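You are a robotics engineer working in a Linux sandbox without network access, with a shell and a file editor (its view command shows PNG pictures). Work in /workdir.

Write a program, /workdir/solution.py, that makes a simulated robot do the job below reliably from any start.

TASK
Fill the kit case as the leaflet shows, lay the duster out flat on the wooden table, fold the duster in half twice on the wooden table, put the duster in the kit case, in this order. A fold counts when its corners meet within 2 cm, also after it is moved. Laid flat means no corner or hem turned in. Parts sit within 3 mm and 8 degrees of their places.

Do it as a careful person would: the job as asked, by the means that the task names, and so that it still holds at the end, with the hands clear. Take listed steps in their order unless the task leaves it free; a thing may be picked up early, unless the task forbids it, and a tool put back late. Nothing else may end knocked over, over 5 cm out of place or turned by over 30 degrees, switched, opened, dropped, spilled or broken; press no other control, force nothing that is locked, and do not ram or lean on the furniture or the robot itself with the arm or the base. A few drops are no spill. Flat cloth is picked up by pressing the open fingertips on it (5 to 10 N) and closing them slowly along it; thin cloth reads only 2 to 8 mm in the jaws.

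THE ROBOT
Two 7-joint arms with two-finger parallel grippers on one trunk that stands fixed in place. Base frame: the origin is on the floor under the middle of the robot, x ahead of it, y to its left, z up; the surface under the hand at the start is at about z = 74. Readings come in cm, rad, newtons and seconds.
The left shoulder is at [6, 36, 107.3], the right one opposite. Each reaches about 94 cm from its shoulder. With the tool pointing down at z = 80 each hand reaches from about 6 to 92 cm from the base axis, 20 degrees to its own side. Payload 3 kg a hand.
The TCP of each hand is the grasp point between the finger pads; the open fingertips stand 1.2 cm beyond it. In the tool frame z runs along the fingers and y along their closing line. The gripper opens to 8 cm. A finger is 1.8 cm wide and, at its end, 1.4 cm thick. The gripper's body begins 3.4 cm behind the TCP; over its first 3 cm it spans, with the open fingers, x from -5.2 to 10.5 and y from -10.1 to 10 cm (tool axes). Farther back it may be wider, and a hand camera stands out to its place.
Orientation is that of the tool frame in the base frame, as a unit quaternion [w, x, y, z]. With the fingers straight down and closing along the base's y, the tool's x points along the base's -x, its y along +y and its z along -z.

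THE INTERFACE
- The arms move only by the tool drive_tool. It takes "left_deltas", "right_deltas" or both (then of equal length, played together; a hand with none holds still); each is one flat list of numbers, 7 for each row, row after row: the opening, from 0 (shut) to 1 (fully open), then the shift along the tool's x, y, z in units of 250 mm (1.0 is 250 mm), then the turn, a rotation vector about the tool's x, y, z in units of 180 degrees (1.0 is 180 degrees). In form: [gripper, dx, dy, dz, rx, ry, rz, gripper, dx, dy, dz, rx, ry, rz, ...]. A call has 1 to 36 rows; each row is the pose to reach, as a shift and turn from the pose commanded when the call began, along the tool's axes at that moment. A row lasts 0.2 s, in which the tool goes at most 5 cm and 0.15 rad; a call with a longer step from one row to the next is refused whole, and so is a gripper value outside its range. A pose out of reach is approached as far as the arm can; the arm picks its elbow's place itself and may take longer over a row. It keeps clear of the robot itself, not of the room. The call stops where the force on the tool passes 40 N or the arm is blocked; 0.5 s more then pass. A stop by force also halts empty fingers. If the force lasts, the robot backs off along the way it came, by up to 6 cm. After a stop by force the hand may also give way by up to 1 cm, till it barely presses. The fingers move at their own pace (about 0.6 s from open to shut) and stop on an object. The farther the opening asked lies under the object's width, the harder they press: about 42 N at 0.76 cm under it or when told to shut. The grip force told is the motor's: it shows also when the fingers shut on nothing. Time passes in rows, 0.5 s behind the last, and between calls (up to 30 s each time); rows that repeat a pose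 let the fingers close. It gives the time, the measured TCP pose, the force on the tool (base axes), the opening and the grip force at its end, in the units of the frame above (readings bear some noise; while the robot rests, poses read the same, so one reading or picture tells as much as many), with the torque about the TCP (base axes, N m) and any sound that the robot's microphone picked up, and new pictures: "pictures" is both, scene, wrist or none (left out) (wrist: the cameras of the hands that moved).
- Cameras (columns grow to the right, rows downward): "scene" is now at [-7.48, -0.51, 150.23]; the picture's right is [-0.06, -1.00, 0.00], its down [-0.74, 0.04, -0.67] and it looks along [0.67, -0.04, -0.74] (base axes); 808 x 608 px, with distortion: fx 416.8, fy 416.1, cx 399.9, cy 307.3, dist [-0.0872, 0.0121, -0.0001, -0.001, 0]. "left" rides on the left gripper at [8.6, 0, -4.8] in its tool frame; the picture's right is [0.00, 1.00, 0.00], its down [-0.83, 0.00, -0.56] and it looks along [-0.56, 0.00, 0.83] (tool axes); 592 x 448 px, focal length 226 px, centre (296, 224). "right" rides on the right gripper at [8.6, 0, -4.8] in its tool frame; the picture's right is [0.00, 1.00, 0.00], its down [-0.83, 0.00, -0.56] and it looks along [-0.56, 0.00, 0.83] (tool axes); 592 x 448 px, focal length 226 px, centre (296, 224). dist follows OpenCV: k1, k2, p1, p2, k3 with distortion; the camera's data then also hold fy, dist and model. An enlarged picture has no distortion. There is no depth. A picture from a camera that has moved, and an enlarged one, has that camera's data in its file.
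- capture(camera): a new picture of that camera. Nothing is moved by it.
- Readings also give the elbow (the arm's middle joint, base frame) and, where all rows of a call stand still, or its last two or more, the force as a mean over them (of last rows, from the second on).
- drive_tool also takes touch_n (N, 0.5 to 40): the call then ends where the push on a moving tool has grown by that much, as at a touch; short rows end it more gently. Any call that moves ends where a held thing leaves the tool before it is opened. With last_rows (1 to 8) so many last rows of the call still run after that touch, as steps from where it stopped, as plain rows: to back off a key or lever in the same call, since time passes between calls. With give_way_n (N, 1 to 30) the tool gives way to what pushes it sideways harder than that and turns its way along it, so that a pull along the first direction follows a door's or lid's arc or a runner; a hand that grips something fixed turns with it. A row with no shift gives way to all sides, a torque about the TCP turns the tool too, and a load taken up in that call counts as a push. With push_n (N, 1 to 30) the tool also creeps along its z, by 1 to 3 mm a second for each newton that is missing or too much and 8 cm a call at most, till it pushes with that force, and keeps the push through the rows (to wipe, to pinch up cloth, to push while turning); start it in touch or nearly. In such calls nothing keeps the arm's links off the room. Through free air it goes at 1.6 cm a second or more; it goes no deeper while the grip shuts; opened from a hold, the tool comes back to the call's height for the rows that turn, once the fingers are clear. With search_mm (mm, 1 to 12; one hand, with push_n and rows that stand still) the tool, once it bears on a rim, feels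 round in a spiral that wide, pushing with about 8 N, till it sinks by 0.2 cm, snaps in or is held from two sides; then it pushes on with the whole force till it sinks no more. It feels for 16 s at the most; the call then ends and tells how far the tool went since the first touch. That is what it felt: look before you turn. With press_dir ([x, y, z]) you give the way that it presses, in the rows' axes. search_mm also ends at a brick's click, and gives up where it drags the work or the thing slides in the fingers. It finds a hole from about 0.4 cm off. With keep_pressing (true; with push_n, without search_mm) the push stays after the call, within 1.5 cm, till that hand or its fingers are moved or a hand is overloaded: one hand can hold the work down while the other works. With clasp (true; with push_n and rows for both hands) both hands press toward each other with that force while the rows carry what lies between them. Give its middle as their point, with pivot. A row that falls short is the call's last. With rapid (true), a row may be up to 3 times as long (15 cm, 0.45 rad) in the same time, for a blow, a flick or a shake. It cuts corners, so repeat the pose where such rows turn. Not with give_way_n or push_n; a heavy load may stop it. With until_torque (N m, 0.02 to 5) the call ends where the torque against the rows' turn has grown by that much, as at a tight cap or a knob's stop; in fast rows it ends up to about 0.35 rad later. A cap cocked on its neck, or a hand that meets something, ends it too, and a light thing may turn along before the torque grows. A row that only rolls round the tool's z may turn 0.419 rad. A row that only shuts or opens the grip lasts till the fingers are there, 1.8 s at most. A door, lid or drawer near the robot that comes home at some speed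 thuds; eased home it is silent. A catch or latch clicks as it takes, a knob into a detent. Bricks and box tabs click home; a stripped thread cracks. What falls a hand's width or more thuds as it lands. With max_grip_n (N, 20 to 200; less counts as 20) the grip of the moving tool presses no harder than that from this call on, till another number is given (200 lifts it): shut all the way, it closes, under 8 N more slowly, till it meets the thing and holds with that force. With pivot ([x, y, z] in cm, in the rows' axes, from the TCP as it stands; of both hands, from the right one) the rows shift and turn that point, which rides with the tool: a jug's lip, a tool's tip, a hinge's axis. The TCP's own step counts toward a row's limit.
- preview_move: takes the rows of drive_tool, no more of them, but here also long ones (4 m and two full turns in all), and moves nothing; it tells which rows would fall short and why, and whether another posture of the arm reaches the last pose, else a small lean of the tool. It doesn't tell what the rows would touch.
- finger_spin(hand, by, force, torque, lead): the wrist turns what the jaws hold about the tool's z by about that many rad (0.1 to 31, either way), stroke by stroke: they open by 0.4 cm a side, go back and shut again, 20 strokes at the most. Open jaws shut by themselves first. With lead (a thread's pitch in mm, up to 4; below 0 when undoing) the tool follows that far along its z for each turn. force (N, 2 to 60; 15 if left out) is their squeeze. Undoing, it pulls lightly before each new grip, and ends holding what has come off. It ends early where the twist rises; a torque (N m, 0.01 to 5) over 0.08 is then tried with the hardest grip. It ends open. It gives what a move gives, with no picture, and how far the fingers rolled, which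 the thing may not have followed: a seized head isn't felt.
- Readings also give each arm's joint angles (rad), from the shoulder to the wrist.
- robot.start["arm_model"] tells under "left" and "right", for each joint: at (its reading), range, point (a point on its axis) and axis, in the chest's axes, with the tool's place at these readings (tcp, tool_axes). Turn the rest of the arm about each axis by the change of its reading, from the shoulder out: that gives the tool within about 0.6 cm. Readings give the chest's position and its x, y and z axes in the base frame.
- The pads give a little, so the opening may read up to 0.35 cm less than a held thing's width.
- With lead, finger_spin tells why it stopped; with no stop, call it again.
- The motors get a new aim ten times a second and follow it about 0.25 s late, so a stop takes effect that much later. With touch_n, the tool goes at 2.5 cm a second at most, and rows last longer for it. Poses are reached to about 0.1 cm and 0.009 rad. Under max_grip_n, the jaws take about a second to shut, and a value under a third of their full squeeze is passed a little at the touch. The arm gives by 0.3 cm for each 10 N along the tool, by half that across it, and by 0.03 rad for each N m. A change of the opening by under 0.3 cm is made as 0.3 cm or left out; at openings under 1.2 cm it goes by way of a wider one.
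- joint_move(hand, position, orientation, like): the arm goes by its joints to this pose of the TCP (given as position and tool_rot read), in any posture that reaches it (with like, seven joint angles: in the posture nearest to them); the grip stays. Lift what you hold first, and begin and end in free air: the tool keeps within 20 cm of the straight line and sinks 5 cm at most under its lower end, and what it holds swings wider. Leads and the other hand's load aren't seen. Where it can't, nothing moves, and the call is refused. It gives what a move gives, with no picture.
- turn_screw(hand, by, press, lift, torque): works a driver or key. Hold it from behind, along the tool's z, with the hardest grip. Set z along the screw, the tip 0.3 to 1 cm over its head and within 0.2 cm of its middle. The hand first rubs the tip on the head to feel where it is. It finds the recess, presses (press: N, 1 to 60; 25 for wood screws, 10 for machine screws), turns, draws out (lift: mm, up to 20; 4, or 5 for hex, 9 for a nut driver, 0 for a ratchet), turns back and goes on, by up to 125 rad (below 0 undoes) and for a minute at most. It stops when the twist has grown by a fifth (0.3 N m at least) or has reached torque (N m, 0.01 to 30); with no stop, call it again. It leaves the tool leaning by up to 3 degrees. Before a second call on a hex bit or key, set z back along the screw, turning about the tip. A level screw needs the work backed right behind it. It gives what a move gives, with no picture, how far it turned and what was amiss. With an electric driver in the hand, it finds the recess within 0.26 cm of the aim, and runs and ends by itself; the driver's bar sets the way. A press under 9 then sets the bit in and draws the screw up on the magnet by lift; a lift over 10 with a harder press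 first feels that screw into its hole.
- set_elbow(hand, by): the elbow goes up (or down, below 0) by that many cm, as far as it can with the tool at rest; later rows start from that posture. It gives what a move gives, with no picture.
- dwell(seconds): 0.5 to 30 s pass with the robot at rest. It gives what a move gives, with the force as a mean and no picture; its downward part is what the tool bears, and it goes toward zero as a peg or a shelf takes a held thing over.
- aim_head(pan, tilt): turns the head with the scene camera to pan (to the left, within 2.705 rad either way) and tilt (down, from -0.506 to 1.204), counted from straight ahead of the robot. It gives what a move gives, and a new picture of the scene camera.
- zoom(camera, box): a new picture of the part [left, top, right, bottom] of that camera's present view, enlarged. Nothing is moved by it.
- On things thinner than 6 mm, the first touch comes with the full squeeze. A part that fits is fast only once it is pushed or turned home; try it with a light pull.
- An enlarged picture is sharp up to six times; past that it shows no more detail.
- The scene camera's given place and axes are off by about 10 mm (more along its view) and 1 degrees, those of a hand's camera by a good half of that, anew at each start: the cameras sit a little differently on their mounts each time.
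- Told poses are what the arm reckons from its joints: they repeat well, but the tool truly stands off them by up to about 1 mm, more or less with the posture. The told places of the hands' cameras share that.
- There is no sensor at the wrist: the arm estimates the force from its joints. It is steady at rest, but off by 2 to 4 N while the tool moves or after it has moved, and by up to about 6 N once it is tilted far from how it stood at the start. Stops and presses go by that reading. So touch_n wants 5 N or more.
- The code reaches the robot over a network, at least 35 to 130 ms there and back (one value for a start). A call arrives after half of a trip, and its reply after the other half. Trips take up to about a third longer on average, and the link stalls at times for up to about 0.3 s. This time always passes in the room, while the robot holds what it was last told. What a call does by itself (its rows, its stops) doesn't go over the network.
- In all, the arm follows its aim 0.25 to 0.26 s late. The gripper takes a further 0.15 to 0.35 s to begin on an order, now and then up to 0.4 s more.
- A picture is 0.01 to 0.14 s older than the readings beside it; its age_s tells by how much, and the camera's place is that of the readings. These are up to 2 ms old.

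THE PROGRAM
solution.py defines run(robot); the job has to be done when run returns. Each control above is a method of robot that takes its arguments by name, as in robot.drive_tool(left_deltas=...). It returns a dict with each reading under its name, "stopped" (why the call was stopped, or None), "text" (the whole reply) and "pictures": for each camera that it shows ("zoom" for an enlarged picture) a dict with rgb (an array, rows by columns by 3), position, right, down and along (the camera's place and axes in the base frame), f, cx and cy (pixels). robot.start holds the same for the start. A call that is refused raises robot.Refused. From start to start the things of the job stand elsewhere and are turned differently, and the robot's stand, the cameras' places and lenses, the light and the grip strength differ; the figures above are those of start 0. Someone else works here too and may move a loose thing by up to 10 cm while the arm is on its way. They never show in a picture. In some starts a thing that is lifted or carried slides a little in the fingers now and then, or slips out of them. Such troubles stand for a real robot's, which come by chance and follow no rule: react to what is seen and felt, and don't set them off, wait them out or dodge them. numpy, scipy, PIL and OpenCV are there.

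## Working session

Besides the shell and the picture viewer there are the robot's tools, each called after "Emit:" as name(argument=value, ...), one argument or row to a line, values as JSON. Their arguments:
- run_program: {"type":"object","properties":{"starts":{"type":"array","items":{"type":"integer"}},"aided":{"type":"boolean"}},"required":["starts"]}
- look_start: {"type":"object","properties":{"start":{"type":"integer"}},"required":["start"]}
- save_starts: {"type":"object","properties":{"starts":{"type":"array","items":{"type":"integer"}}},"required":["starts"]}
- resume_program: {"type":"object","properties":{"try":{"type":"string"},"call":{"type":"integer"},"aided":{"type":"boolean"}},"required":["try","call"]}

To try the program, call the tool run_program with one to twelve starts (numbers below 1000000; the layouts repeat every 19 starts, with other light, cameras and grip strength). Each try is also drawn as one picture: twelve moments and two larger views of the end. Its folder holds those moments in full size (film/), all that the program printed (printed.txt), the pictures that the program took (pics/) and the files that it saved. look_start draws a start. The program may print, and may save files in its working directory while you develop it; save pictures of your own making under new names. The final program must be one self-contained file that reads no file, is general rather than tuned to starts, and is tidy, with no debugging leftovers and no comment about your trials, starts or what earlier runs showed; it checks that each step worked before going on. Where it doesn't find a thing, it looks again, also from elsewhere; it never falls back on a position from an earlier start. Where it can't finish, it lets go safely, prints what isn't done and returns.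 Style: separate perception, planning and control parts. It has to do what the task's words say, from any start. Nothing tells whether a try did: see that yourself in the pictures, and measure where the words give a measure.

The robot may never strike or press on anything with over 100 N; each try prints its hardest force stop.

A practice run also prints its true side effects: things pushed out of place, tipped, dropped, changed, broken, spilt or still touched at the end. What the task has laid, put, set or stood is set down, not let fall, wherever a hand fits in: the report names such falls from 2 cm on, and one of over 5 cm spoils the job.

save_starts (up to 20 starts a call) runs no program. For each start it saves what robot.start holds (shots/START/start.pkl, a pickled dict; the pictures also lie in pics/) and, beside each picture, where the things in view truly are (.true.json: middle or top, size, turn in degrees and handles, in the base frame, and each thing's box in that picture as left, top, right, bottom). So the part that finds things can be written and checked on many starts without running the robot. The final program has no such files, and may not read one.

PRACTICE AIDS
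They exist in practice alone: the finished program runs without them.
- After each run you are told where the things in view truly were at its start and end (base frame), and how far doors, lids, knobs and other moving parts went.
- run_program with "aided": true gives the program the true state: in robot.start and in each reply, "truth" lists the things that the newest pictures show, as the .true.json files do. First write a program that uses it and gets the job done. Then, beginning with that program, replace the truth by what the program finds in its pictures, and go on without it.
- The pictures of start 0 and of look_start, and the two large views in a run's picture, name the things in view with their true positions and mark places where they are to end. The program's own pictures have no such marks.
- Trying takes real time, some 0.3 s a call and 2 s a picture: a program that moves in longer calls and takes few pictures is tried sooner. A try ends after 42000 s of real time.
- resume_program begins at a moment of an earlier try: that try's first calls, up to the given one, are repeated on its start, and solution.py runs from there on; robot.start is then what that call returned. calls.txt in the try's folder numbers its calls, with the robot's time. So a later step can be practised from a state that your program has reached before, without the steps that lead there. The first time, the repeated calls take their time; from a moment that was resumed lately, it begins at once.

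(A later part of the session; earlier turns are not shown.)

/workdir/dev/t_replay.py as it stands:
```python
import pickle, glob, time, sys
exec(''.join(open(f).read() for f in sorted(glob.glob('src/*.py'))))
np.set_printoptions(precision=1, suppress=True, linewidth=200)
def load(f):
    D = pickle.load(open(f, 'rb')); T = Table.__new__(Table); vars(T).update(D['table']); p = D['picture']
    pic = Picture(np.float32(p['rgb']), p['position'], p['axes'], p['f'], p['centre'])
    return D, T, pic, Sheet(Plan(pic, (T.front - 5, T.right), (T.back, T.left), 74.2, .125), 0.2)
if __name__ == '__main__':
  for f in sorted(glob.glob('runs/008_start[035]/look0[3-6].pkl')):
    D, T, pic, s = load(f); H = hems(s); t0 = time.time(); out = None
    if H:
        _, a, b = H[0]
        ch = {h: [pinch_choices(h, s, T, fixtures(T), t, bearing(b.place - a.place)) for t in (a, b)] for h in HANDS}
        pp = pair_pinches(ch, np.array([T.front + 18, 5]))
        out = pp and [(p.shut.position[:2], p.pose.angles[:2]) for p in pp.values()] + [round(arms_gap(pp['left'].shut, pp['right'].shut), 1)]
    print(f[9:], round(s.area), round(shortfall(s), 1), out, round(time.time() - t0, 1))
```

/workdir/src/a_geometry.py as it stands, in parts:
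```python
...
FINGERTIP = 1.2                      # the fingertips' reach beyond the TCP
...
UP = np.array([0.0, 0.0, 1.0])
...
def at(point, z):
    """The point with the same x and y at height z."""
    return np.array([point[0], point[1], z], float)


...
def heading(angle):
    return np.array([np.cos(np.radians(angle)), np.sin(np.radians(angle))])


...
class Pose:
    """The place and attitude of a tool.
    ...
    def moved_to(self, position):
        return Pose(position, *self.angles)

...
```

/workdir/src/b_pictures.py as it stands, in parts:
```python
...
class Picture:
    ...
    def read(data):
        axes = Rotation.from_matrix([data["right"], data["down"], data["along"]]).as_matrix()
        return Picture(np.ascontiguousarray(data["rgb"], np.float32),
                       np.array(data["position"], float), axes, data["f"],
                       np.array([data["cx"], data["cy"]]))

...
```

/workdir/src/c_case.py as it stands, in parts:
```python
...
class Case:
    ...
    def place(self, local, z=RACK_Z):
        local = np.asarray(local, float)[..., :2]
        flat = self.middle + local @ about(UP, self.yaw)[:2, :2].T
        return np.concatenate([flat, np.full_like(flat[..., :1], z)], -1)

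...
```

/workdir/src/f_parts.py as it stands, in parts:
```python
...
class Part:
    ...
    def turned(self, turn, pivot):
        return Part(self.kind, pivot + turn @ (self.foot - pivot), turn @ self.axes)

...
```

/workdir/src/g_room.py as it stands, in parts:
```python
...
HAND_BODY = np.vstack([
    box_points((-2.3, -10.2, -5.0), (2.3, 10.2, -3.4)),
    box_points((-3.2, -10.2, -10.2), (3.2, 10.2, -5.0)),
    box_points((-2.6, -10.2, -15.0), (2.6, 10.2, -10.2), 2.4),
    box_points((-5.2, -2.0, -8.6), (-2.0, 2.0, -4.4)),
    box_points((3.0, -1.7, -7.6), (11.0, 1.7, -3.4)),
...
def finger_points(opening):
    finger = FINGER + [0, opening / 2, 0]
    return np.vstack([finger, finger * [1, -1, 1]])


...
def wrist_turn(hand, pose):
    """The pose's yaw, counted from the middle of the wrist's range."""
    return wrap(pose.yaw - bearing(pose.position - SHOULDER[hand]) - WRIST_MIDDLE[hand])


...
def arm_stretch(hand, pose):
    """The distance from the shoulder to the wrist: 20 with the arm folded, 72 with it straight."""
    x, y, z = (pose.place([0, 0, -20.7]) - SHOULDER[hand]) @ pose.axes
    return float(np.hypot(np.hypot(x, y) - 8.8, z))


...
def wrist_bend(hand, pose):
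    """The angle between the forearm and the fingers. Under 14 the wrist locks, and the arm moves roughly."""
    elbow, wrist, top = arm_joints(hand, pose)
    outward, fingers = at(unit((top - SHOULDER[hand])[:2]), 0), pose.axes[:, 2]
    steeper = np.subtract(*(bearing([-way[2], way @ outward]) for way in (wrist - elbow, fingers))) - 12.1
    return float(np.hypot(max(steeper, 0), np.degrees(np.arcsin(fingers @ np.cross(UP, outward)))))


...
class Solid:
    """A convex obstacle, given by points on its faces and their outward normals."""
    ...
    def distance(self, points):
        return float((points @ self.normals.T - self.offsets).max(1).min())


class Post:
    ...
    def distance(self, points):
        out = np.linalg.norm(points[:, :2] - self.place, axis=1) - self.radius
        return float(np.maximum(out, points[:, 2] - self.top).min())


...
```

View /workdir/v/a.png

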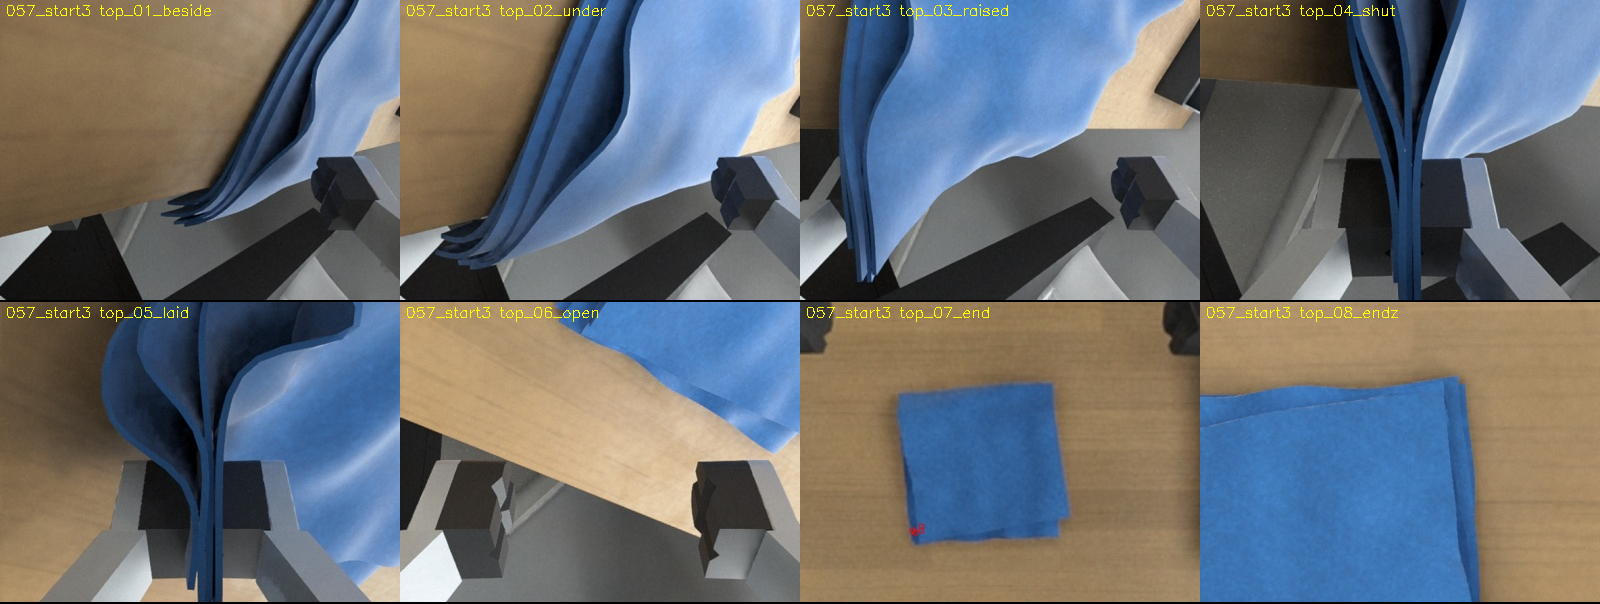

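```bash
cd /workdir; grep "^   #" runs/057_start3/log.txt | cut -c1-170 | sed -n 4,18p
cat > /tmp/cl.py <<'EOF'
import glob
exec(''.join(open(f).read() for f in sorted(glob.glob('/workdir/src/*.py'))))
def face(tip, psi, rho, opening):
    p = Pose((0, 0, 0), psi + 90).turned(at(heading(psi + 90), 0), -rho)
    return p.moved_to(np.array(tip) - p.axes[:, 2] * FINGERTIP + at(heading(psi) * np.cos(np.radians(rho)), np.sin(np.radians(rho))) * opening / 2)
F=25
plat=Solid([(np.array([16.5,0,0]),[1,0,0]),(UP*74,UP)]); tab=Solid([(np.array([F,0,0]),[-1,0,0]),(UP*74,UP)])
for rho in (33,38,42):
  for psi in (45,55,60,65,70):
    out=[]
    for y in (0,8):
        poses=[(face((F-1.1,y+dy,z),psi,rho,o),o) for dy,z,o in ((-1,71,8),(1.4,71,8),(2.6,74.6,8),(2.6,75.7,.5))]
        out.append([round(min(s.distance(np.vstack([p.place(HAND_BODY),p.place(finger_points(o))])) for p,o in poses),1) for s in (plat,tab)]+[round(min(arm_stretch('right',p) for p,o in poses)),round(wrist_turn('right',poses[0][0])),round(wrist_bend('right',poses[0][0]))])
    print(rho,psi,out,[round(tab.distance(p.place(HAND_BODY)),1) for p,o in poses])
for tx,ty in ((60,-6.5),(60,-16.5),(65,-1.5),(65,-21.5),(70,-6.5),(80,-6.5)):
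    mid=np.array([tx-19.3,ty-27.5,74.4]); inw=at(heading(45),0)
    print(tx,ty,[(round(arm_stretch('right',p),1),round(wrist_turn('right',p)),round(wrist_bend('right',p))) for a,u,r in ((-9,26,0),(2.5,9.5,15),(7.5,2.4,15),(7.5,2.4,0),(12,8,15)) for p in [Pose(mid-inw*a+UP*u,135).turned(at(heading(135),0),-r)]])
EOF
python3 /tmp/cl.py
```

```text
   #7 t=273.1 r1  l [54.42  4.45 78.88] a=[0 0 0] F=[1 0 0] w=6.49 e=-4 
   #8 t=274.1 r2  l [54.41  4.54 76.32] a=[0 0 0] F=[2 0 0] w=6.49 e=-4 
   #9 t=279.2 r22 {'push_n': 5.0, 'press_dir': [0.0, 0.0, 1.0]} l [43.73  4.36 75.63] a=[0 0 0] F=[3 0 4] w=6.49 e=-4 
   #11 t=280.7 r4  l [43.62  4.49 81.79] a=[0 0 0] F=[ 1  1 -1] w=6.49 e=-3 
   #13 t=286.4 r23  l [40.13 13.25 83.43] a=[-148    0   38] F=[ 1 -1  2] w=7.99 e=19 
   #14 t=287.2 set_elbow left 19 
   #15 t=289.2 r7  l [40.18 13.24 74.38] a=[-148    0   38] F=[1 0 1] w=7.99 e=28 
   #17 t=291.1 r6  l [40.28  8.94 74.46] a=[-148    0   38] F=[ 0 -1  2] w=7.99 e=29 
   #20 t=293.2 r7  l [40.11  7.8  77.97] a=[-148    0   38] F=[1 0 0] w=7.99 e=28 
   #23 t=296.1 r9  l [38.67 10.08 76.88] a=[-148    0   38] F=[ 1 -1  2] w=0.44 e=29 
   #26 t=299.9 r15  l [ 48.4    0.17 100.86] a=[-135    0    0] F=[ 0 -1 -2] w=0.44 e=20 
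   #28 t=301.6 set_elbow left 5 
   #29 t=309.0 r34  l [50.08 10.92 76.45] a=[-135    0   15] F=[2 0 3] w=0.44 e=9 
   #32 t=311.0 r6  l [47.91 13.04 78.37] a=[-135    0   15] F=[1 0 0] w=4.03 e=8 
   #33 t=312.7 r5  l [46.57 14.5  82.38] a=[-135    0   15] F=[ 1 -1  0] w=4.03 e=8 
33 45 [[-0.9, 0.5, 30, 28, 12], [-0.9, 0.5, 36, 24, 14]] [1.4, 1.4, 3.0, 3.6]
33 55 [[-0.3, 0.4, 29, 38, 5], [-0.3, 0.4, 36, 33, 8]] [0.7, 0.7, 2.5, 3.1]
33 60 [[0.1, 0.3, 29, 42, 2], [0.1, 0.3, 36, 38, 5]] [0.7, 0.7, 2.4, 2.8]
33 65 [[0.6, 0.3, 29, 47, 1], [0.6, 0.3, 36, 43, 2]] [0.6, 0.6, 1.8, 2.3]
33 70 [[1.1, 0.2, 29, 52, 5], [1.1, 0.2, 36, 47, 2]] [0.2, 0.2, 1.6, 2.0]
38 45 [[-1.1, 0.5, 29, 28, 15], [-1.1, 0.5, 36, 24, 17]] [1.2, 1.2, 2.9, 3.6]
38 55 [[-0.6, 0.4, 30, 38, 7], [-0.6, 0.4, 36, 33, 10]] [0.9, 0.9, 2.6, 2.9]
38 60 [[-0.3, 0.3, 30, 42, 2], [-0.3, 0.3, 36, 38, 6]] [0.6, 0.6, 2.0, 2.6]
38 65 [[0.3, 0.3, 30, 47, 2], [0.3, 0.3, 36, 43, 2]] [0.5, 0.5, 1.9, 2.2]
38 70 [[0.5, 0.3, 30, 52, 6], [0.5, 0.3, 36, 47, 2]] [0.3, 0.3, 1.3, 1.6]
42 45 [[-1.5, 0.5, 30, 28, 17], [-1.5, 0.5, 36, 24, 19]] [1.1, 1.1, 3.0, 3.3]
42 55 [[-1.0, 0.4, 30, 37, 7], [-1.0, 0.4, 36, 33, 11]] [1.1, 1.1, 2.3, 2.7]
42 60 [[-0.4, 0.3, 30, 42, 3], [-0.4, 0.3, 36, 38, 7]] [0.7, 0.7, 2.1, 2.5]
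42 65 [[-0.4, 0.3, 30, 47, 2], [-0.4, 0.3, 36, 43, 2]] [0.4, 0.4, 1.5, 1.9]
42 70 [[0.4, 0.2, 30, 52, 7], [0.4, 0.2, 36, 47, 2]] [0.2, 0.2, 1.1, 1.4]
60 -6.5 [(35.9, 78, 49), (21.2, 90, 12), (21.2, 96, 13), (23.0, 96, 0), (16.9, 104, 14)]
60 -16.5 [(35.1, 92, 49), (23.7, 107, 16), (24.5, 114, 15), (25.4, 114, 0), (22.0, 122, 17)]
65 -1.5 [(41.5, 74, 50), (26.0, 82, 10), (25.0, 87, 11), (27.4, 87, 2), (20.2, 93, 12)]
65 -21.5 [(40.2, 98, 49), (30.4, 111, 19), (30.9, 118, 15), (31.7, 118, 6), (28.9, 125, 20)]
70 -6.5 [(45.1, 81, 51), (31.0, 90, 13), (30.0, 95, 12), (32.3, 95, 7), (26.0, 100, 13)]
80 -6.5 [(54.6, 82, 56), (40.9, 90, 17), (39.3, 94, 12), (41.9, 94, 17), (35.5, 98, 15)]
```

```bash
cd /workdir && for d in runs/047_* runs/053_* runs/054_*; do grep -E "PINCH fold2|FOLDED fold[12]" $d/log.txt | python3 -c "
import sys,re
L=sys.stdin.read().split('\n')
for i,l in enumerate(L):
    if l.startswith('PINCH fold2'):
        nxt=next((m for m in L[i+1:] if m.startswith('FOLDED')),''); prv=next((m for m in L[:i][::-1] if m.startswith('FOLDED fold1')),'')
        print('$d'[5:], prv[13:42], '|', l[12:150].replace(\"'\",''), '|', nxt[7:])
"; done | cut -c1-260
```

```text
047_start0 [16.4 33.  16.4 33.3] 550 [ 0 | 0.0 {left: 0.45, right: 0.53} [(8.0, 10.0, [0, -18, 0]), (6.8, 10.0, [-180, -18, 0])] | fold2 [15.8 16.5 16.4 16.7] 268 [1.7 1.  1.  1.5 2.1 0.7]
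047_start1 [16.6 33.2 16.3 33.3] 552 [33 | 0.0 {left: 0.41, right: 0.44} [(8.0, 10.0, [1, -18, 0]), (6.8, 10.0, [-179, -18, 0])] | fold2 [18.1 16.2 16.6 20.3] 307 [4.2 3.6 0.7 2.6 4.1 3.1]
047_start13 [16.4 33.  16.  33.1] 543 [ 1 | 0.0 {left: 0.5, right: 0.4} [(8.0, 10.0, [-2, -18, 0]), (6.8, 10.0, [178, -18, 0])] | fold2 [15.7 15.8 17.  17.4] 273 [1.  1.  0.9 1.  1.1 0.9]
047_start17 [16.6 33.4 16.4 35.3] 567 [33 | 0.0 {left: 1.26, right: 0.31} [(8.0, 10.0, [3, -18, 0]), (6.8, 10.0, [-177, -18, 0])] | fold2 [25.  16.4 14.9 25.4] 351 [ 4.1 11.9 15.2  8.1 11.5  3.5]
047_start18 [16.6 32.9 16.4 33.3] 551 [33 | 0.0 {left: 0.43, right: 0.41} [(8.0, 10.0, [0, -18, 0]), (6.8, 10.0, [-180, -18, 0])] | fold2 [16.6 16.6 16.8 16.8] 282 [1.2 0.9 0.9 0.6 1.3 1. ]
047_start5 [16.4 33.3 16.5 33.4] 556 [ 0 | 0.0 {left: 0.47, right: 0.29} [(8.0, 10.0, [1, -18, 0]), (6.8, 10.0, [-179, -18, 0])] | fold2 [17.5 16.8 18.9 16.7] 308 [2.2 1.7 2.2 3.8 4.2 0.6]
053_start0 [16.5 32.7 16.5 33.7] 554 [ 1 | 0.0 {left: 0.36, right: 0.36} [(8.0, 9.0, [0, -20, 0], 15, -0.024), (6.8, 9.0, [-180, -18, 0], 57, 0.972)] | fold2 [15.5 15.6 18.5 18. ] 282 [0.5 3.7 1.1 3.5 1.4 3.3]
053_start12 [16.3 33.2 16.3 33.3] 549 [ 0 | 0.0 {left: 0.39, right: 0.46} [(8.0, 9.0, [-3, -20, 0], 14, -0.098), (6.8, 9.0, [177, -18, 0], 55, 0.955)] | fold2 [17.6 16.2 18.3 18.8] 309 [2.9 3.  2.6 3.  2.9 0.5]
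053_start18 [16.5 33.5 16.4 33.5] 557 [ 1 | 0.0 {left: 0.43, right: 0.46} [(8.0, 9.0, [-1, -20, 0], 13, -0.119), (6.8, 9.0, [179, -18, 0], 64, 1.121)] | fold2 [15.7 16.8 16.4 17.5] 275 [0.8 0.8 1.  1.2 1.4 1. ]
053_start3 [16.4 33.2 16.3 33.4] 551 [32 | 0.0 {left: 0.56, right: 0.4} [(8.0, 9.0, [0, -20, 0], 13, -0.093), (6.8, 9.0, [180, -18, 0], 65, 1.115)] | fold2 [15.9 16.5 16.6 16.8] 273 [0.9 0.9 0.4 1.5 0.9 1.3]
053_start6 [16.5 33.  16.7 33.4] 559 [ 1 | 0.0 {left: 0.38, right: 0.32} [(8.0, 9.0, [-4, -20, 0], 11, -0.133), (6.8, 9.0, [176, -18, 0], 67, 1.143)] | fold2 [16.  16.5 17.  16.9] 279 [1.8 1.3 1.7 1.3 1.1 1.3]
054_start0 [16.2 33.4 16.5 33.5] 553 [ 1 | 0.0 {left: 0.39, right: 0.29} [(8.0, 9.0, [1, -20, 0], 14, -0.082), (6.8, 9.0, [-179, -18, 0], 59, 1.009)] | fold2 [14.8 16.2 18.7 17.9] 281 [0.7 1.  4.  0.6 3.7 3.4]
054_start15 [16.4 33.4 16.5 33.4] 556 [33 | 0.0 {left: 0.41, right: 0.51} [(8.0, 9.0, [-1, -20, 0], 16, -0.122), (6.8, 9.0, [179, -18, 0], 49, 0.92)] | fold2 [16.4 16.1 16.7 16.8] 275 [1.  0.9 1.8 0.6 1.4 1.4]
054_start17 [16.5 33.4 16.2 33.7] 553 [33 | 0.0 {left: 0.42, right: 0.31} [(8.0, 9.0, [1, -20, 0], 15, -0.035), (6.8, 9.0, [-179, -18, 0], 55, 0.93)] | fold2 [17.9 16.2 16.8 19.7] 305 [2.5 2.7 1.5 0.2 2.7 2.9]
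054_start3 [16.5 33.7 16.5 33.4] 559 [ 1 | 0.0 {left: 0.58, right: 0.58} [(8.0, 9.0, [1, -20, 0], 13, -0.072), (6.8, 9.0, [-179, -18, 0], 66, 1.141)] | fold2 [15.4 16.6 16.8 17.2] 273 [0.7 1.  0.9 0.7 1.  0.5]
054_start5 [16.6 33.1 16.7 33.7] 560 [ 1 | 0.0 {left: 0.42, right: 0.29} [(8.0, 9.0, [-5, -20, 0], 12, -0.045), (6.8, 9.0, [175, -18, 0], 60, 1.084)] | fold2 [17.8 15.7 17.1 18.6] 293 [1.2 2.8 2.2 4.  2.8 3.5]
054_start6 [16.5 33.4 16.5 33.5] 557 [ 1 | 0.0 {left: 0.38, right: 0.38} [(8.0, 9.0, [-2, -20, 0], 13, 0.131), (6.8, 9.0, [178, -18, 0], 64, 1.119)] | fold2 [16.4 16.5 17.9 17.5] 292 [0.9 1.3 3.  1.2 2.7 3.4]
```

```bash
cd /workdir && for d in runs/054_*; do echo -n "${d:9}: "; grep -E "^LOOK|NOPINCH|CARRYFAIL" $d/log.txt | awk '{ if ($1=="LOOK") printf "%s %d/%s, ", substr($3,1,3), $9, $11; else printf "%s! ", substr($1,1,5)}'; echo; done | cut -c1-330; cat dev/pick.py | head -20
```

```text
start0: x 217/15.1, dra 400/12.2, tow 530/11.1, awa 872/5.4, smo 900/5.6, smo 900/5.6, awa 882/5.2, smo 899/5.6, smo 897/5.6, awa 1007/2.3, smo 1092/0.7, fol 553/10.3, fol 281/11.1, 
start1: x 213/13.8, dra 313/13.1, tow 525/13.6, awa 569/12.0, tow 882/3.1, smo 1049/2.5, tow 890/3.8, NOPIN! tow 890/3.9, awa 925/3.1, smo 986/2.0, smo 1017/2.7, awa 1033/4.6, 
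start12: x 229/16.4, dra 359/10.9, tow 483/10.4, CARRY! tow 185/14.2, dra 256/14.4, dra 501/10.3, tow 717/9.0, tow 911/4.4, smo 930/4.1, smo 933/4.3, tow 881/4.2, 
start15: x 235/13.1, dra 537/6.3, tow 736/10.3, tow 1064/1.1, smo 1095/0.3, fol 556/10.1, fol 275/10.3, sto 244/11.2, 
start17: x 222/14.9, dra 363/13.0, tow 571/14.4, awa 930/3.0, smo 985/2.1, smo 1001/1.8, awa 1031/1.9, smo 1086/0.7, fol 553/10.3, fol 305/10.2, dra 496/16.0, 
start18: x 221/13.0, dra 517/10.2, tow 910/5.7, CARRY! awa 237/12.5, dra 370/14.8, tow 332/19.0, tow 375/12.7, tow 349/16.0, dra 372/18.7, tow 844/5.4, 
start2: x 224/14.0, dra 274/11.7, tow 286/12.5, dra 281/11.9, tow 456/17.4, awa 832/4.8, tow 766/5.5, awa 779/5.1, dra 327/11.9, tow 522/10.0, 
start3: x 223/14.9, dra 514/11.2, tow 638/11.9, awa 1057/0.9, smo 1102/0.3, fol 559/10.1, fol 273/10.8, sto 227/13.3, sto 205/13.0, 
start5: x 202/14.2, dra 388/10.7, tow 680/7.2, awa 1069/1.0, smo 1107/0.2, fol 560/10.0, fol 293/10.5, dra 376/17.2, tow 471/9.7, awa 470/9.0, 
start6: x 236/13.3, dra 356/15.7, tow 530/7.9, awa 1046/1.8, smo 1080/0.9, smo 1100/0.4, fol 557/10.1, fol 292/10.1, sto 263/10.6, 
start7: x 251/17.0, dra 533/6.7, tow 694/7.6, tow 774/7.8, awa 939/3.0, smo 971/2.5, smo 972/2.5, CARRY! awa 190/15.8, dra 304/16.1, tow 341/13.3, 
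start9: x 224/13.6, dra 425/13.7, tow 357/12.3, awa 461/16.5, awa 491/8.7, awa 507/16.3, tow 757/8.4, awa 851/6.3, awa 884/4.6, NOPIN! awa 884/4.6, 
import sys,glob,re,cv2,numpy as np
# pick.py RUN lo hi size cols [tagregex]: montage of the looks whose area lies between lo and hi
run,lo,hi,size,cols=sys.argv[1],*map(int,sys.argv[2:6]); tag=sys.argv[6] if len(sys.argv)>6 else '.'
ims=[]
for d in sorted(glob.glob(f'runs/{run}_*'),key=lambda d:int(d.split('start')[1])):
    for l in open(d+'/log.txt'):
        m=re.match(r'LOOK (\d+) (\w+) .* area (\d+) short (\S+)',l)
        if m and lo<=int(m[3])<=hi and re.search(tag,m[2]):
            im=cv2.resize(cv2.imread(f'{d}/top_{int(m[1]):02d}_{m[2]}.jpg'),(size,size),interpolation=cv2.INTER_AREA)
            cv2.putText(im,f"{d.split('start')[1]}/{m[1]} {m[2]} {m[3]} {m[4]}",(3,size-5),0,.42,(255,255,255),1); ims.append(im)
while len(ims)%cols: ims.append(ims[0]*0)
cv2.imwrite('v/a.png',np.vstack([np.hstack(ims[k:k+cols]) for k in range(0,len(ims),cols)])); print(len(ims))
```

```bash
cd /workdir && python3 dev/pick.py 054 760 1062 236 7 'toward|away'
```

```text
28
```

View /workdir/v/a.png

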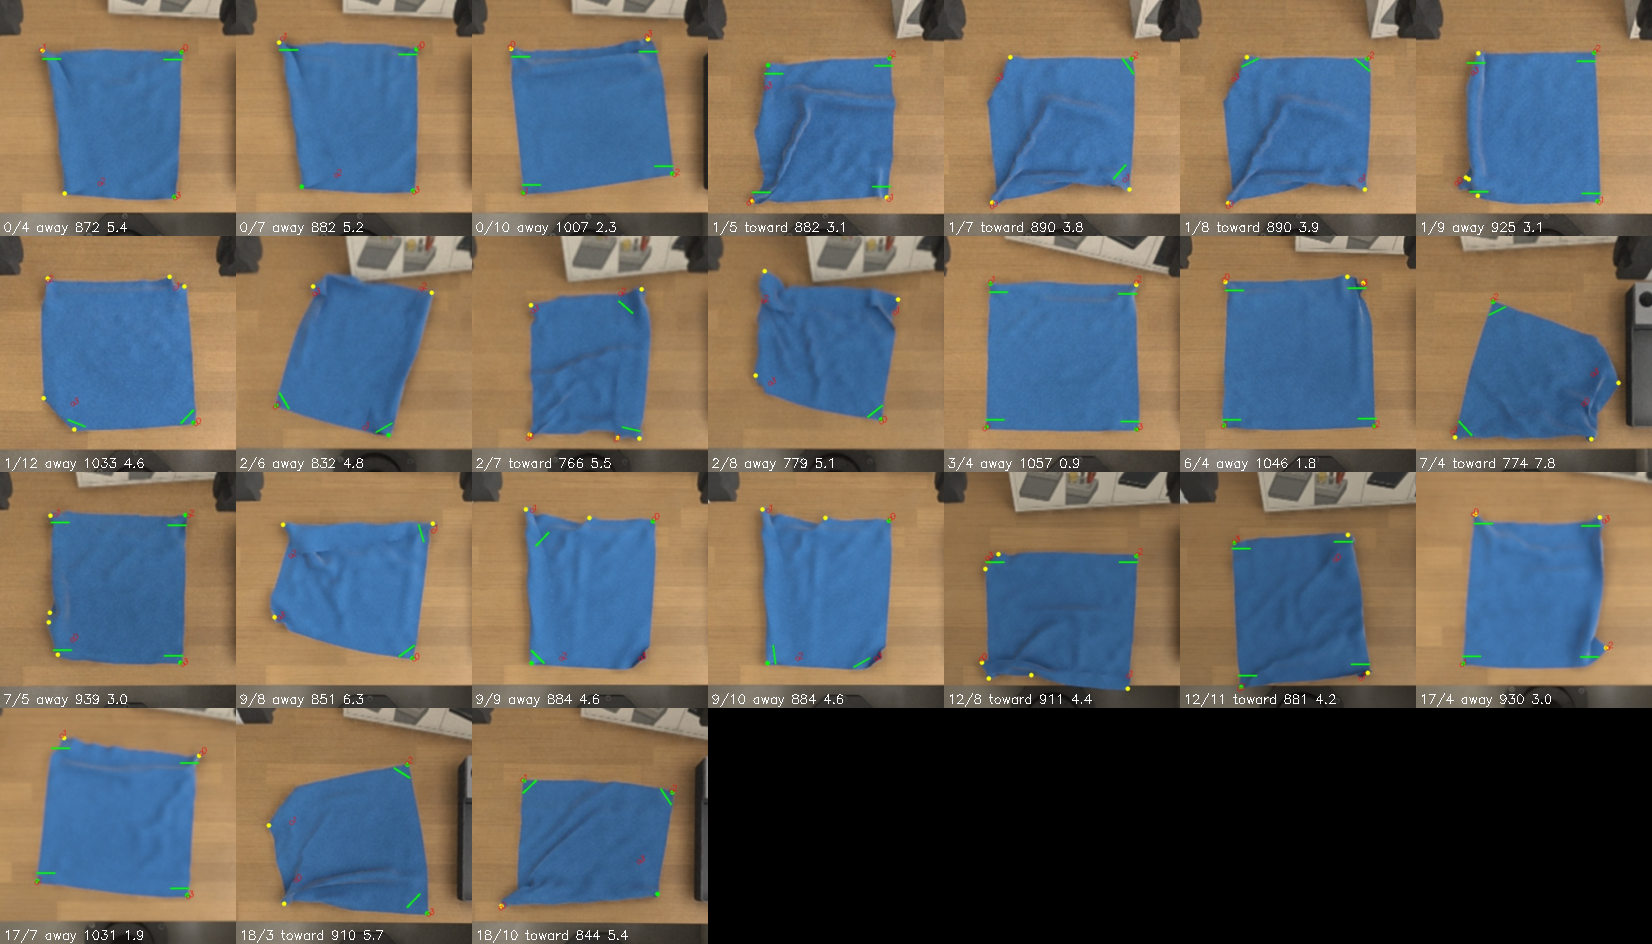

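```bash
cd /workdir && cat dev/signed.py; python3 dev/signed.py 047 053 054 | cut -c1-200; for s in 12 18 7; do grep -B4 CARRYFAIL runs/054_start$s/log.txt | cut -c1-250 | head -5; done
```

```text
import sys,glob,re,ast,numpy as np
np.set_printoptions(precision=1,suppress=True,linewidth=200)
for run in sys.argv[1:]:
  for d in sorted(glob.glob(f'runs/{run}_*'),key=lambda d:int(d.split('start')[1].split('_')[0])):
    flat=None; last=None
    for l in open(d+'/log.txt'):
        if l.startswith('LOOK'):
            tag=l.split()[2]; m=re.search(r'\((\[\[.*\]\]), ([\d.]+)',l)
            if not m: continue
            c=np.array(ast.literal_eval(m[1]))
            if not tag.startswith('fold'):
                mid=c.mean(0); key=[(p[0]>mid[0],p[1]>mid[1]) for p in c]
                flat=c; names={k:i for i,k in enumerate(key)}; short=l.split('short')[1].split()[0]; last=None; continue
            if len(names)<4 or last==tag: continue
            last=tag
            FL,FR,NL,NR=(names[k] for k in ((1,1),(1,0),(0,1),(0,0))); order=[FL,NL,FR,NR]
            if tag=='fold1': print(d[5:],'short',short,'len L,R %.1f %.1f'%(np.linalg.norm(flat[FL]-flat[NL]),np.linalg.norm(flat[FR]-flat[NR])),'fold1 far-near L',c[FL]-c[NL],'R',c[FR]-c[NR])
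            else:
                o=np.argsort(c[:,2]); print('      fold2',' '.join(f"{n}{c[i]-[*c.mean(0)[:2],74]}" for n,i in zip(('FL','NL','FR','NR'),order)))
        elif l.startswith('FOLDED tray'):
            c=np.array(ast.literal_eval(re.search(r'\[\[.*\]\]',l)[0])); print('      tray ',' '.join(f"{n}{c[i]-[*c.mean(0)[:2],0]}" for n,i in zip(('FL','NL','FR','NR'),order)), c.mean(0)[:2])
047_start0 short 0.9 len L,R 32.5 32.1 fold1 far-near L [-0.9  0.3  0. ] R [-0.4  0.2 -0.1]
      fold2 FL[-1.2 -0.4  0.4] NL[0.4 0.1 0.1] FR[ 0.1 -0.1  1. ] NR[0.7 0.3 1. ]
      tray  FL[ 0.5 -0.8  0.7] NL[-0.  -0.4  0.5] FR[0.  0.1 1.1] NR[-0.5  1.1  0.8] [-7.5 -7.2]
047_start1 short 0.8 len L,R 32.9 32.6 fold1 far-near L [-0.6  0.   0. ] R [-0.6 -0.4 -0.4]
      fold2 FL[-0.5 -1.6  0.3] NL[ 0.1 -2.   0.1] FR[-1.1  1.4  0.1] NR[1.4 2.  0.1]
047_start3 short 0.8 len L,R 32.9 32.7 fold1 far-near L [-4.3 -1.6 -0.2] R [-0.2 -1.7 -0.2]
047_start5 short 0.7 len L,R 32.8 32.8 fold1 far-near L [-0.4  0.3 -0.2] R [-0.9  0.2 -0.3]
      fold2 FL[-2.5 -0.5  0.1] NL[-0.5  0.3  0.1] FR[1.2 0.3 0.3] NR[ 1.6 -0.   0.7]
047_start6 short 0.8 len L,R 32.7 32.6 fold1 far-near L [-3.8 -1.4 -0.5] R [-1.1 -1.9 -0.4]
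047_start13 short 0.9 len L,R 32.9 33.0 fold1 far-near L [-1.4  0.  -0.3] R [-0.8 -0.4 -0.2]
      fold2 FL[-0.2  0.6  0.5] NL[ 0.4 -0.1  0.1] FR[-0.5 -0.3  0.6] NR[ 0.3 -0.2  1. ]
      tray  FL[-0.5  0.7  0.6] NL[0.2 0.3 0.5] FR[ 0.  -0.7  0.8] NR[ 0.2 -0.3  1.2] [-8.1 -7.8]
047_start17 short 0.8 len L,R 33.3 33.1 fold1 far-near L [-0.4 -2.2 -0.6] R [ 2.5 -2.  -0.2]
      fold2 FL[-2.2 -3.4  0.2] NL[1.1 4.  0.1] FR[-1.9 -7.5  0.1] NR[3.  6.9 0.1]
047_start18 short 0.9 len L,R 33.0 31.7 fold1 far-near L [-0.7 -0.1 -0.2] R [-0.8 -0.4 -0.7]
      fold2 FL[0.1 0.4 0.7] NL[0.6 0.2 0.4] FR[-0.6 -0.3  0.6] NR[-0.  -0.4  1.2]
      tray  FL[-0.2 -0.1  0.7] NL[-0.2  0.3  0.5] FR[ 0.1 -0.2  0.8] NR[0.1 0.1 1.2] [-7.8 -7.8]
053_start0 short 1.0 len L,R 31.7 32.9 fold1 far-near L [-0.8 -0.9  0.3] R [-0.5 -0.8  0. ]
      fold2 FL[0.3 1.  0.1] NL[0.8 0.8 0.1] FR[-2.  -1.6  0.5] NR[ 0.9 -0.1  0.7]
053_start3 short 1.1 len L,R 33.3 33.1 fold1 far-near L [-0.7 -0.5 -1.2] R [-0.9 -0.3 -0.3]
      fold2 FL[0.  0.2 0.4] NL[-0.3  0.2  0.1] FR[-0.4 -0.6  0.4] NR[0.7 0.3 0.9]
      tray  FL[-1.  -0.3  0.5] NL[0.9 0.4 0.5] FR[-0.3 -0.2  0.6] NR[ 0.3 -0.1  0.8] [-6.5 -7.6]
053_start6 short 0.5 len L,R 33.3 32.4 fold1 far-near L [-2.8  0.2 -0.2] R [-1.  -0.8 -1. ]
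      fold2 FL[-0.1  0.6  0.2] NL[ 0.1 -0.7  0.2] FR[-0.8 -0.4  0.7] NR[0.8 0.5 1.2]
      tray  FL[-0.8 -0.4  0.5] NL[2.3 2.2 0.5] FR[-0.8 -1.1  0.5] NR[-0.8 -0.7  1.3] [-7.3 -7.7]
053_start12 short 0.9 len L,R 33.4 33.1 fold1 far-near L [ 0.6  0.5 -0.5] R [-0.9  0.1 -0.2]
      fold2 FL[-1.8  0.4  0.1] NL[0.8 1.7 0.1] FR[ 0.3 -1.1  0.4] NR[ 0.7 -1.2  0.7]
053_start17 short 1.2 len L,R 32.6 32.3 fold1 far-near L [ 0.2  0.1 -0.1] R [-0.7  0.1 -0.1]
053_start18 short 1.1 len L,R 32.2 33.1 fold1 far-near L [-0.9 -0.2  0.5] R [-0.9 -0.3 -0.3]
      fold2 FL[-0.2  0.7  0.1] NL[ 0.  -0.   0.1] FR[-0.4 -0.4  0.6] NR[ 0.5 -0.2  0.9]
      tray  FL[-1.2  0.7  0.8] NL[-0.8  0.6  0.7] FR[ 0.9 -0.8  0.6] NR[ 1.2 -0.7  1.2] [-7.7 -7.4]
054_start0 short 0.7 len L,R 33.2 33.4 fold1 far-near L [-0.8  0.  -1.1] R [-0.4  0.1 -0.1]
      fold2 FL[0.2 1.2 0.3] NL[0.4 0.6 0.1] FR[-1.4 -2.2  1.6] NR[0.7 0.3 0.5]
054_start3 short 0.3 len L,R 33.6 33.7 fold1 far-near L [-1.  0.  0.] R [-0.8 -0.3 -0.2]
      fold2 FL[-0.3  0.3  0.2] NL[0.4 0.3 0.1] FR[-0.3 -0.3  0.5] NR[ 0.2 -0.4  0.7]
054_start5 short 0.2 len L,R 33.1 33.6 fold1 far-near L [-1.9 -0.3 -0.1] R [-1.2 -0.4 -0.2]
      fold2 FL[ 0.2 -0.6  0.1] NL[-0.1 -1.8  0.1] FR[-1.7  0.5  0.1] NR[1.5 1.9 0.1]
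054_start6 short 0.4 len L,R 33.4 33.4 fold1 far-near L [-1.4  0.2 -0.2] R [-0.4 -0.1 -0.5]
      fold2 FL[0.1 0.9 0.2] NL[0.5 0.1 0.1] FR[-1.6 -1.6  0.3] NR[1.  0.5 1.1]
054_start15 short 0.3 len L,R 33.4 33.4 fold1 far-near L [-1.1  0.  -0.4] R [-0.1 -0.4 -0.9]
      fold2 FL[-0.1  0.4  0.3] NL[ 0.1 -0.1  0.1] FR[-0.7 -0.4  0.4] NR[0.8 0.2 1.3]
054_start17 short 0.7 len L,R 33.6 32.8 fold1 far-near L [-0.9 -0.2 -0.2] R [-1.4 -0.4 -0.8]
      fold2 FL[ 0.4 -1.1  0.2] NL[ 0.5 -1.3  0.1] FR[-1.   1.   0.1] NR[0.2 1.5 0.9]
   #88 t=165.0 r6  r [ 35.31 -13.33  99.93] a=[28 10 -2] F=[-1 -1  0] w=0.35 e=2 
   #89 t=169.6 r20  r [42.1   5.07 78.51] a=[45  0  0] F=[-1 -1  0] w=0.35 e=-3 
   #90 t=176.1 r3  r [42.09  5.06 78.49] a=[45  0  0] F=[-1 -2  0] w=7.04 e=-3 
   #91 t=177.1 r2  r [42.06  5.04 81.9 ] a=[45  0  0] F=[-2  0  0] w=7.04 e=-3 
CARRYFAIL
   #86 t=153.9 r6  r [75.09 -4.22 99.97] a=[131   0   0] F=[-1  0 -1] w=0.3 e=-2 
   #87 t=159.2 r23  r [52.32  6.94 78.34] a=[45  0  0] F=[-1  0  0] w=0.3 e=-2 
   #88 t=161.2 r3  r [52.33  6.91 78.36] a=[45  0  0] F=[ 0  1 -1] w=6.99 e=-2 
   #89 t=162.4 r2  r [52.34  6.93 82.05] a=[45  0  0] F=[0 0 0] w=6.99 e=-2 
CARRYFAIL
   #163 t=299.6 r13  r [ 27.99 -47.1  113.94] a=[0 0 0] F=[ 1  1 -2] w=0.0 e=-1 
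   #164 t=306.2 r30  l [57.16  4.94 78.45] a=[-50   0   0] F=[1 0 1] w=0.31 e=4 
   #165 t=313.1 r3  l [57.09  4.99 78.47] a=[-50   0   0] F=[1 0 1] w=7.02 e=4 
   #166 t=314.1 r2  l [57.13  5.06 81.92] a=[-50   0   0] F=[1 0 0] w=7.02 e=4 
CARRYFAIL
```

```bash
cd /workdir && for s in 12 18 7; do grep -B16 CARRYFAIL runs/054_start$s/log.txt | grep -A4 "^PINCH" | cut -c1-260 | head -6; echo; done
```

```text
PINCH toward 0.0 {'left': 0.83, 'right': 0.35} [(7.5, 7.0, [-64, 12, 0], 21, 0.45), (7.5, 0.0, [20, 24, 0], 37, 0.649)]
   #82 t=150.9 r15  l [ 55.35  12.19 109.6 ] a=[-57  12   0] F=[ 0 -3  0] w=0.81 e=2 | r [ 55.31 -12.11 109.54] a=[28 24  0] F=[0 2 1] w=0.35 e=-1 
   #83 t=152.3 r24 {'touch_n': 6} l [ 55.32  13.73 109.58] a=[-56  12   0] F=[1 0 1] w=0.0 e=1 | r [ 55.33 -13.74 109.44] a=[28 24  0] F=[0 0 0] w=0.35 e=0 STOP in row 6 (left hand): the held thing left the tool; the commanded pose is now the measured one
   #84 t=159.7 r33  l [35.21 13.21 76.13] a=[-57  10  -3] F=[ 0 -1  0] w=0.0 e=6 | r [ 35.26 -13.34  75.95] a=[28 10 -2] F=[0 1 3] w=0.35 e=-2 
   #85 t=160.8 r3  l [35.18 13.27 87.89] a=[-57   9  -3] F=[0 0 1] w=0.0 e=-2 

PINCH away 0.0 {'left': 0.19, 'right': 0.38} [(7.5, 0.0, [327, -12, 0], 36, 0.674), (7.5, 7.0, [46, 0, 0], 13, 0.255)]
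   #80 t=137.8 r20  l [ 48.4   24.16 109.14] a=[ 51 -12   0] F=[-1 -1  0] w=0.19 e=-2 | r [ 48.35  -4.09 109.2 ] a=[131   0   0] F=[0 0 0] w=0.3 e=1 
   #81 t=139.2 r24 {'touch_n': 6} l [ 48.41  24.68 109.24] a=[ 51 -12   0] F=[-1  1  2] w=0.0 e=-2 | r [ 48.33  -4.65 109.25] a=[131   0   0] F=[-2 -1 -2] w=0.3 e=1 STOP in row 4 (left hand): the force on the tool changed by as much as was asked; the commanded
   #82 t=147.0 r36  l [75.02 24.1  75.57] a=[51  0  0] F=[ 1 -1  1] w=0.0 e=1 | r [75.13 -4.24 75.7 ] a=[131   0   0] F=[-1  0  0] w=0.3 e=-2 
   #83 t=148.2 r3  l [74.99 24.17 87.98] a=[51  0  0] F=[-1 -1  0] w=0.0 e=0 

PINCH away 0.0 {'left': 0.31, 'right': 0.0} [(7.5, 7.0, [142, 24, 0], 29, 0.585), (7.5, 0.0, [44, 0, 0], 19, 0.367)]
   #153 t=284.4 r2  r [51.73 -9.78 84.1 ] a=[44  0  0] F=[ 1  2 -1] w=0.0 e=-3 
   #155 t=285.9 r1  r [51.84 -9.76 83.92] a=[44  0  0] F=[0 1 0] w=7.55 e=-3 
   #156 t=286.9 r2  r [51.83 -9.66 78.49] a=[44  0  0] F=[-1  0  1] w=7.55 e=-4 
   #157 t=287.9 r2  r [51.74 -9.86 75.87] a=[44  0  0] F=[0 0 1] w=7.55 e=-4 
--
```

```bash
cd /workdir && for s in 0 17 7; do grep -E "^LOOK|^  hems|^PINCH" runs/054_start$s/log.txt | awk '/^LOOK/{n=$2} n>=4 && n<=9' | sed -e 's/call [0-9]* //' | cut -c1-175; echo; done | head -48; cat dev/t_spread.py
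```

```text
LOOK 4 away t 164.5 area 872 short 5.4 ([[70.7, -10.5, 74.4], [70.9, 20.7, 75.5], [41.3, 7.8, 74.3], [38.2, -8.8, 74.1]], 0.79, 77.3)
  hems [(-10.2, [38.4, -8.5], [70.3, -10.2]), (-2.1, [70.3, -10.2], [70.7, 20.4]), (0.2, [39.2, 15.6], [38.4, -8.5])]
LOOK 5 smooth t 180.7 area 900 short 5.6 ([[71.9, -10.9, 74.1], [72.0, 20.6, 75.6], [42.3, 7.3, 74.3], [38.9, -9.2, 74.1]], 0.82, 75.9)
  hems [(-10.1, [39.1, -8.9], [71.4, -10.7]), (-4.1, [71.4, -10.7], [71.3, 20.4]), (0.5, [39.9, 14.9], [39.1, -8.9])]
LOOK 6 smooth t 196.8 area 900 short 5.6 ([[73.1, -10.9, 74.1], [72.5, 20.6, 75.5], [43.3, 6.7, 74.3], [40.1, -9.9, 74.1]], 0.82, 75.8)
  hems [(-10.0, [40.4, -9.7], [72.6, -10.7]), (-3.9, [72.6, -10.7], [71.8, 20.3]), (0.6, [40.7, 14.3], [40.4, -9.7])]
PINCH away 0.0 {'left': 0.3, 'right': 0.29} [(7.5, 0.0, [-117, 0, 0], 36, 0.641), (7.5, 0.0, [133, 12, 0], 37, 0.66)]
LOOK 7 away t 244.6 area 882 short 5.2 ([[71.4, -11.0, 74.8], [73.4, 19.2, 75.3], [43.2, 7.3, 74.4], [39.5, -9.8, 74.1]], 0.8, 76.7)
  hems [(-9.9, [39.8, -9.5], [71.0, -10.3]), (-5.6, [40.8, 14.9], [39.8, -9.5]), (-3.2, [72.5, 20.0], [40.8, 14.9])]
LOOK 8 smooth t 259.1 area 899 short 5.6 ([[73.4, -12.0, 74.2], [73.8, 18.7, 75.1], [44.0, 6.2, 74.4], [40.3, -10.6, 74.1]], 0.82, 75.8)
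  hems [(-9.8, [40.5, -10.3], [72.8, -11.6]), (-1.7, [72.8, -11.6], [73.6, 19.4]), (0.4, [41.4, 13.6], [40.5, -10.3])]
LOOK 9 smooth t 275.1 area 897 short 5.6 ([[74.2, -12.7, 74.2], [74.2, 18.4, 75.0], [44.8, 5.7, 74.3], [40.9, -11.1, 74.1]], 0.82, 76.1)
  hems [(-10.1, [41.1, -10.8], [73.7, -12.4]), (-5.5, [42.4, 13.2], [41.1, -10.8]), (-3.1, [73.7, -12.4], [73.7, 19.0])]
PINCH away 0.0 {'left': 0.24, 'right': 0.27} [(7.5, 0.0, [134, 24, 0], 21, 0.433), (5.0, 7.0, [2, 12, 0], 28, 0.469)]

LOOK 4 away t 157.6 area 930 short 3.0 ([[62.6, 18.1, 74.3], [29.4, 20.6, 74.1], [33.2, -11.5, 74.1], [61.1, -10.7, 74.1]], 0.84, 77.0)
  hems [(-4.7, [62.5, 17.7], [29.7, 20.3]), (-1.6, [29.7, 20.3], [33.2, -11.1]), (2.1, [29.7, 20.3], [29.1, -5.7])]
LOOK 5 smooth t 193.1 area 985 short 2.1 ([[62.3, 20.5, 74.1], [28.6, 21.3, 74.1], [32.0, -11.4, 74.1], [61.5, -10.0, 74.1]], 0.88, 76.6)
  hems [(-10.4, [62.1, 20.0], [29.1, 21.2]), (-2.4, [29.1, 21.2], [32.2, -11.0]), (-2.1, [62.0, -8.6], [62.1, 20.0])]
LOOK 6 smooth t 230.1 area 1001 short 1.8 ([[62.4, 21.6, 74.1], [28.8, 22.9, 74.1], [31.0, -10.3, 74.1], [61.2, -8.6, 74.1]], 0.9, 76.8)
  hems [(-11.1, [62.2, 21.3], [29.1, 22.7]), (-3.5, [29.1, 22.7], [31.3, -10.0]), (-1.6, [61.7, -7.3], [62.2, 21.3])]
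PINCH away 0.0 {'left': 0.22, 'right': 0.0} [(5.0, 7.0, [-2, 24, 0], 29, 0.496), (7.5, 0.0, [37, -12, 0], 34, 0.717)]
PINCH away 3.0 {'right': 0.25} [(7.5, 0.0, [37, -12, 0], 34, 0.733)]
LOOK 7 away t 293.3 area 1031 short 1.9 ([[61.9, -16.7, 74.8], [65.8, 14.0, 74.1], [33.4, 19.5, 74.1], [30.3, -13.9, 74.8]], 0.94, 76.0)
  hems [(-10.2, [33.8, 19.4], [30.7, -13.6]), (-2.5, [30.7, -13.6], [61.5, -16.2]), (-1.8, [65.3, 13.6], [33.8, 19.4])]
LOOK 8 smooth t 315.7 area 1086 short 0.7 ([[62.9, -16.8, 74.1], [66.2, 15.6, 74.1], [32.9, 19.7, 74.1], [30.2, -13.8, 74.8]], 0.99, 74.8)
  hems [(-10.8, [33.2, 19.5], [30.6, -13.6]), (-10.7, [30.6, -13.6], [62.6, -16.3]), (-4.3, [62.6, -16.3], [65.8, 15.3])]
PINCH fold1 0.0 {'right': 0.25, 'left': 0.25} [(5.5, 7.0, [84, 8, 0], 20, 0.361), (5.5, 7.0, [-96, 8, 0], 19, 0.337)]
LOOK 9 fold1 t 351.0 area 553 short 10.3 ([[39.6, -13.4, 74.1], [39.2, 20.2, 74.1], [40.1, 20.4, 74.3], [41.0, -13.0, 74.9]], 0.5, 75.4)
PINCH fold2 0.0 {'left': 0.42, 'right': 0.31} [(8.0, 9.0, [1, -20, 0], 15, -0.035), (6.8, 9.0, [-179, -18, 0], 55, 0.93)]

LOOK 4 toward t 162.5 area 774 short 7.8 ([[55.0, -13.7, 74.6], [48.8, 15.1, 74.4], [78.0, 6.2, 74.1], [61.5, -15.7, 74.3]], 0.72, 77.2)
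  hems [(-3.9, [77.5, 6.2], [47.7, 14.6]), (2.0, [59.6, -21.4], [77.5, 6.2]), (2.6, [69.5, -16.4], [77.5, 6.2])]
PINCH away 0.0 {'left': 0.33, 'right': 0.26} [(7.5, 0.0, [-49, 0, 0], 15, 0.311), (7.5, 0.0, [25, -12, 0], 41, 0.764)]
LOOK 5 away t 212.4 area 939 short 3.0 ([[55.1, 14.0, 75.2], [82.5, 17.7, 74.1], [82.4, -11.6, 74.8], [49.7, -10.3, 74.1]], 0.85, 77.4)
  hems [(-11.0, [50.1, -9.7], [82.5, -10.9]), (-3.4, [82.5, -10.9], [82.4, 18.9]), (1.1, [51.8, 17.3], [50.1, -9.7])]
LOOK 6 smooth t 234.4 area 971 short 2.5 ([[53.5, 13.1, 74.1], [81.8, 17.7, 74.1], [83.1, -11.6, 74.1], [49.6, -11.2, 74.1]], 0.88, 77.1)
  hems [(-10.6, [50.1, -10.9], [82.8, -11.0]), (-9.0, [82.8, -11.0], [82.1, 18.7]), (-7.3, [82.1, 18.7], [50.7, 16.5])]
LOOK 7 smooth t 257.0 area 972 short 2.5 ([[53.7, 12.9, 74.1], [81.6, 17.9, 74.1], [83.7, -11.2, 74.1], [50.1, -11.4, 74.1]], 0.88, 77.2)
  hems [(-10.7, [50.6, -11.0], [83.4, -10.4]), (-9.1, [83.4, -10.4], [82.2, 19.2]), (-1.4, [82.2, 19.2], [50.8, 16.6])]
PINCH away 0.0 {'left': 0.31, 'right': 0.0} [(7.5, 7.0, [142, 24, 0], 29, 0.585), (7.5, 0.0, [44, 0, 0], 19, 0.367)]
PINCH away 3.0 {'right': 0.13} [(7.5, 0.0, [44, 0, 0], 19, 0.361)]
LOOK 8 away t 318.5 area 190 short 15.8 ([[53.2, 2.3, 74.1], [64.1, -1.1, 74.1], [49.9, 10.4, 74.6], [57.2, 13.5, 74.1]], 0.19, 80.8)
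  hems []
PINCH drag 0.0 {'left': 1.54} [(7.5, 7.0, [-46, 0, 0], 20, 0.375)]
LOOK 9 drag t 355.5 area 304 short 16.1 ([[56.8, -2.4, 74.1], [59.5, 12.0, 75.3], [58.0, 32.7, 74.1], [64.7, 9.3, 74.2]], 0.29, 79.8)
  hems [(4.3, [58.9, 32.7], [57.0, -1.7])]
PINCH toward 0.0 {'left': 0.66, 'right': 0.24} [(7.5, 7.0, [-17, 0, 0], 23, 0.405), (5.0, 7.0, [129, 0, 0], 34, 0.627)]
exec(open('dev/t_replay.py').read().split("if __name__")[0])
n=0
for f in sorted(glob.glob(f'runs/{sys.argv[1]}_*/look*.pkl')):
    D,T,pic,s=load(f)
    if not s.found or s.area<450 or D['tag'].startswith('fold'): continue
    P=DusterPlanner(T,Case(*D['case'])); H=sorted(hems(s),key=lambda h:h[0])[:2]; out=[]
    for c,a,b in H:
        p=P.spread(s,a,b,True)
        if p:
            e=p.lay(31)[-1]; out.append(f"{'aw' if p.way>0 else 'to'} lane {p.lane-P.lane:.0f} "+' '.join(f"{e[h].angles.round().astype(int)}b{wrist_bend(h,e[h]):.0f}" for h in HANDS))
        else: out.append('NONE')
    print(f[9:-4].replace('start','').replace('look',''),round(s.area),' | '.join(out))
```

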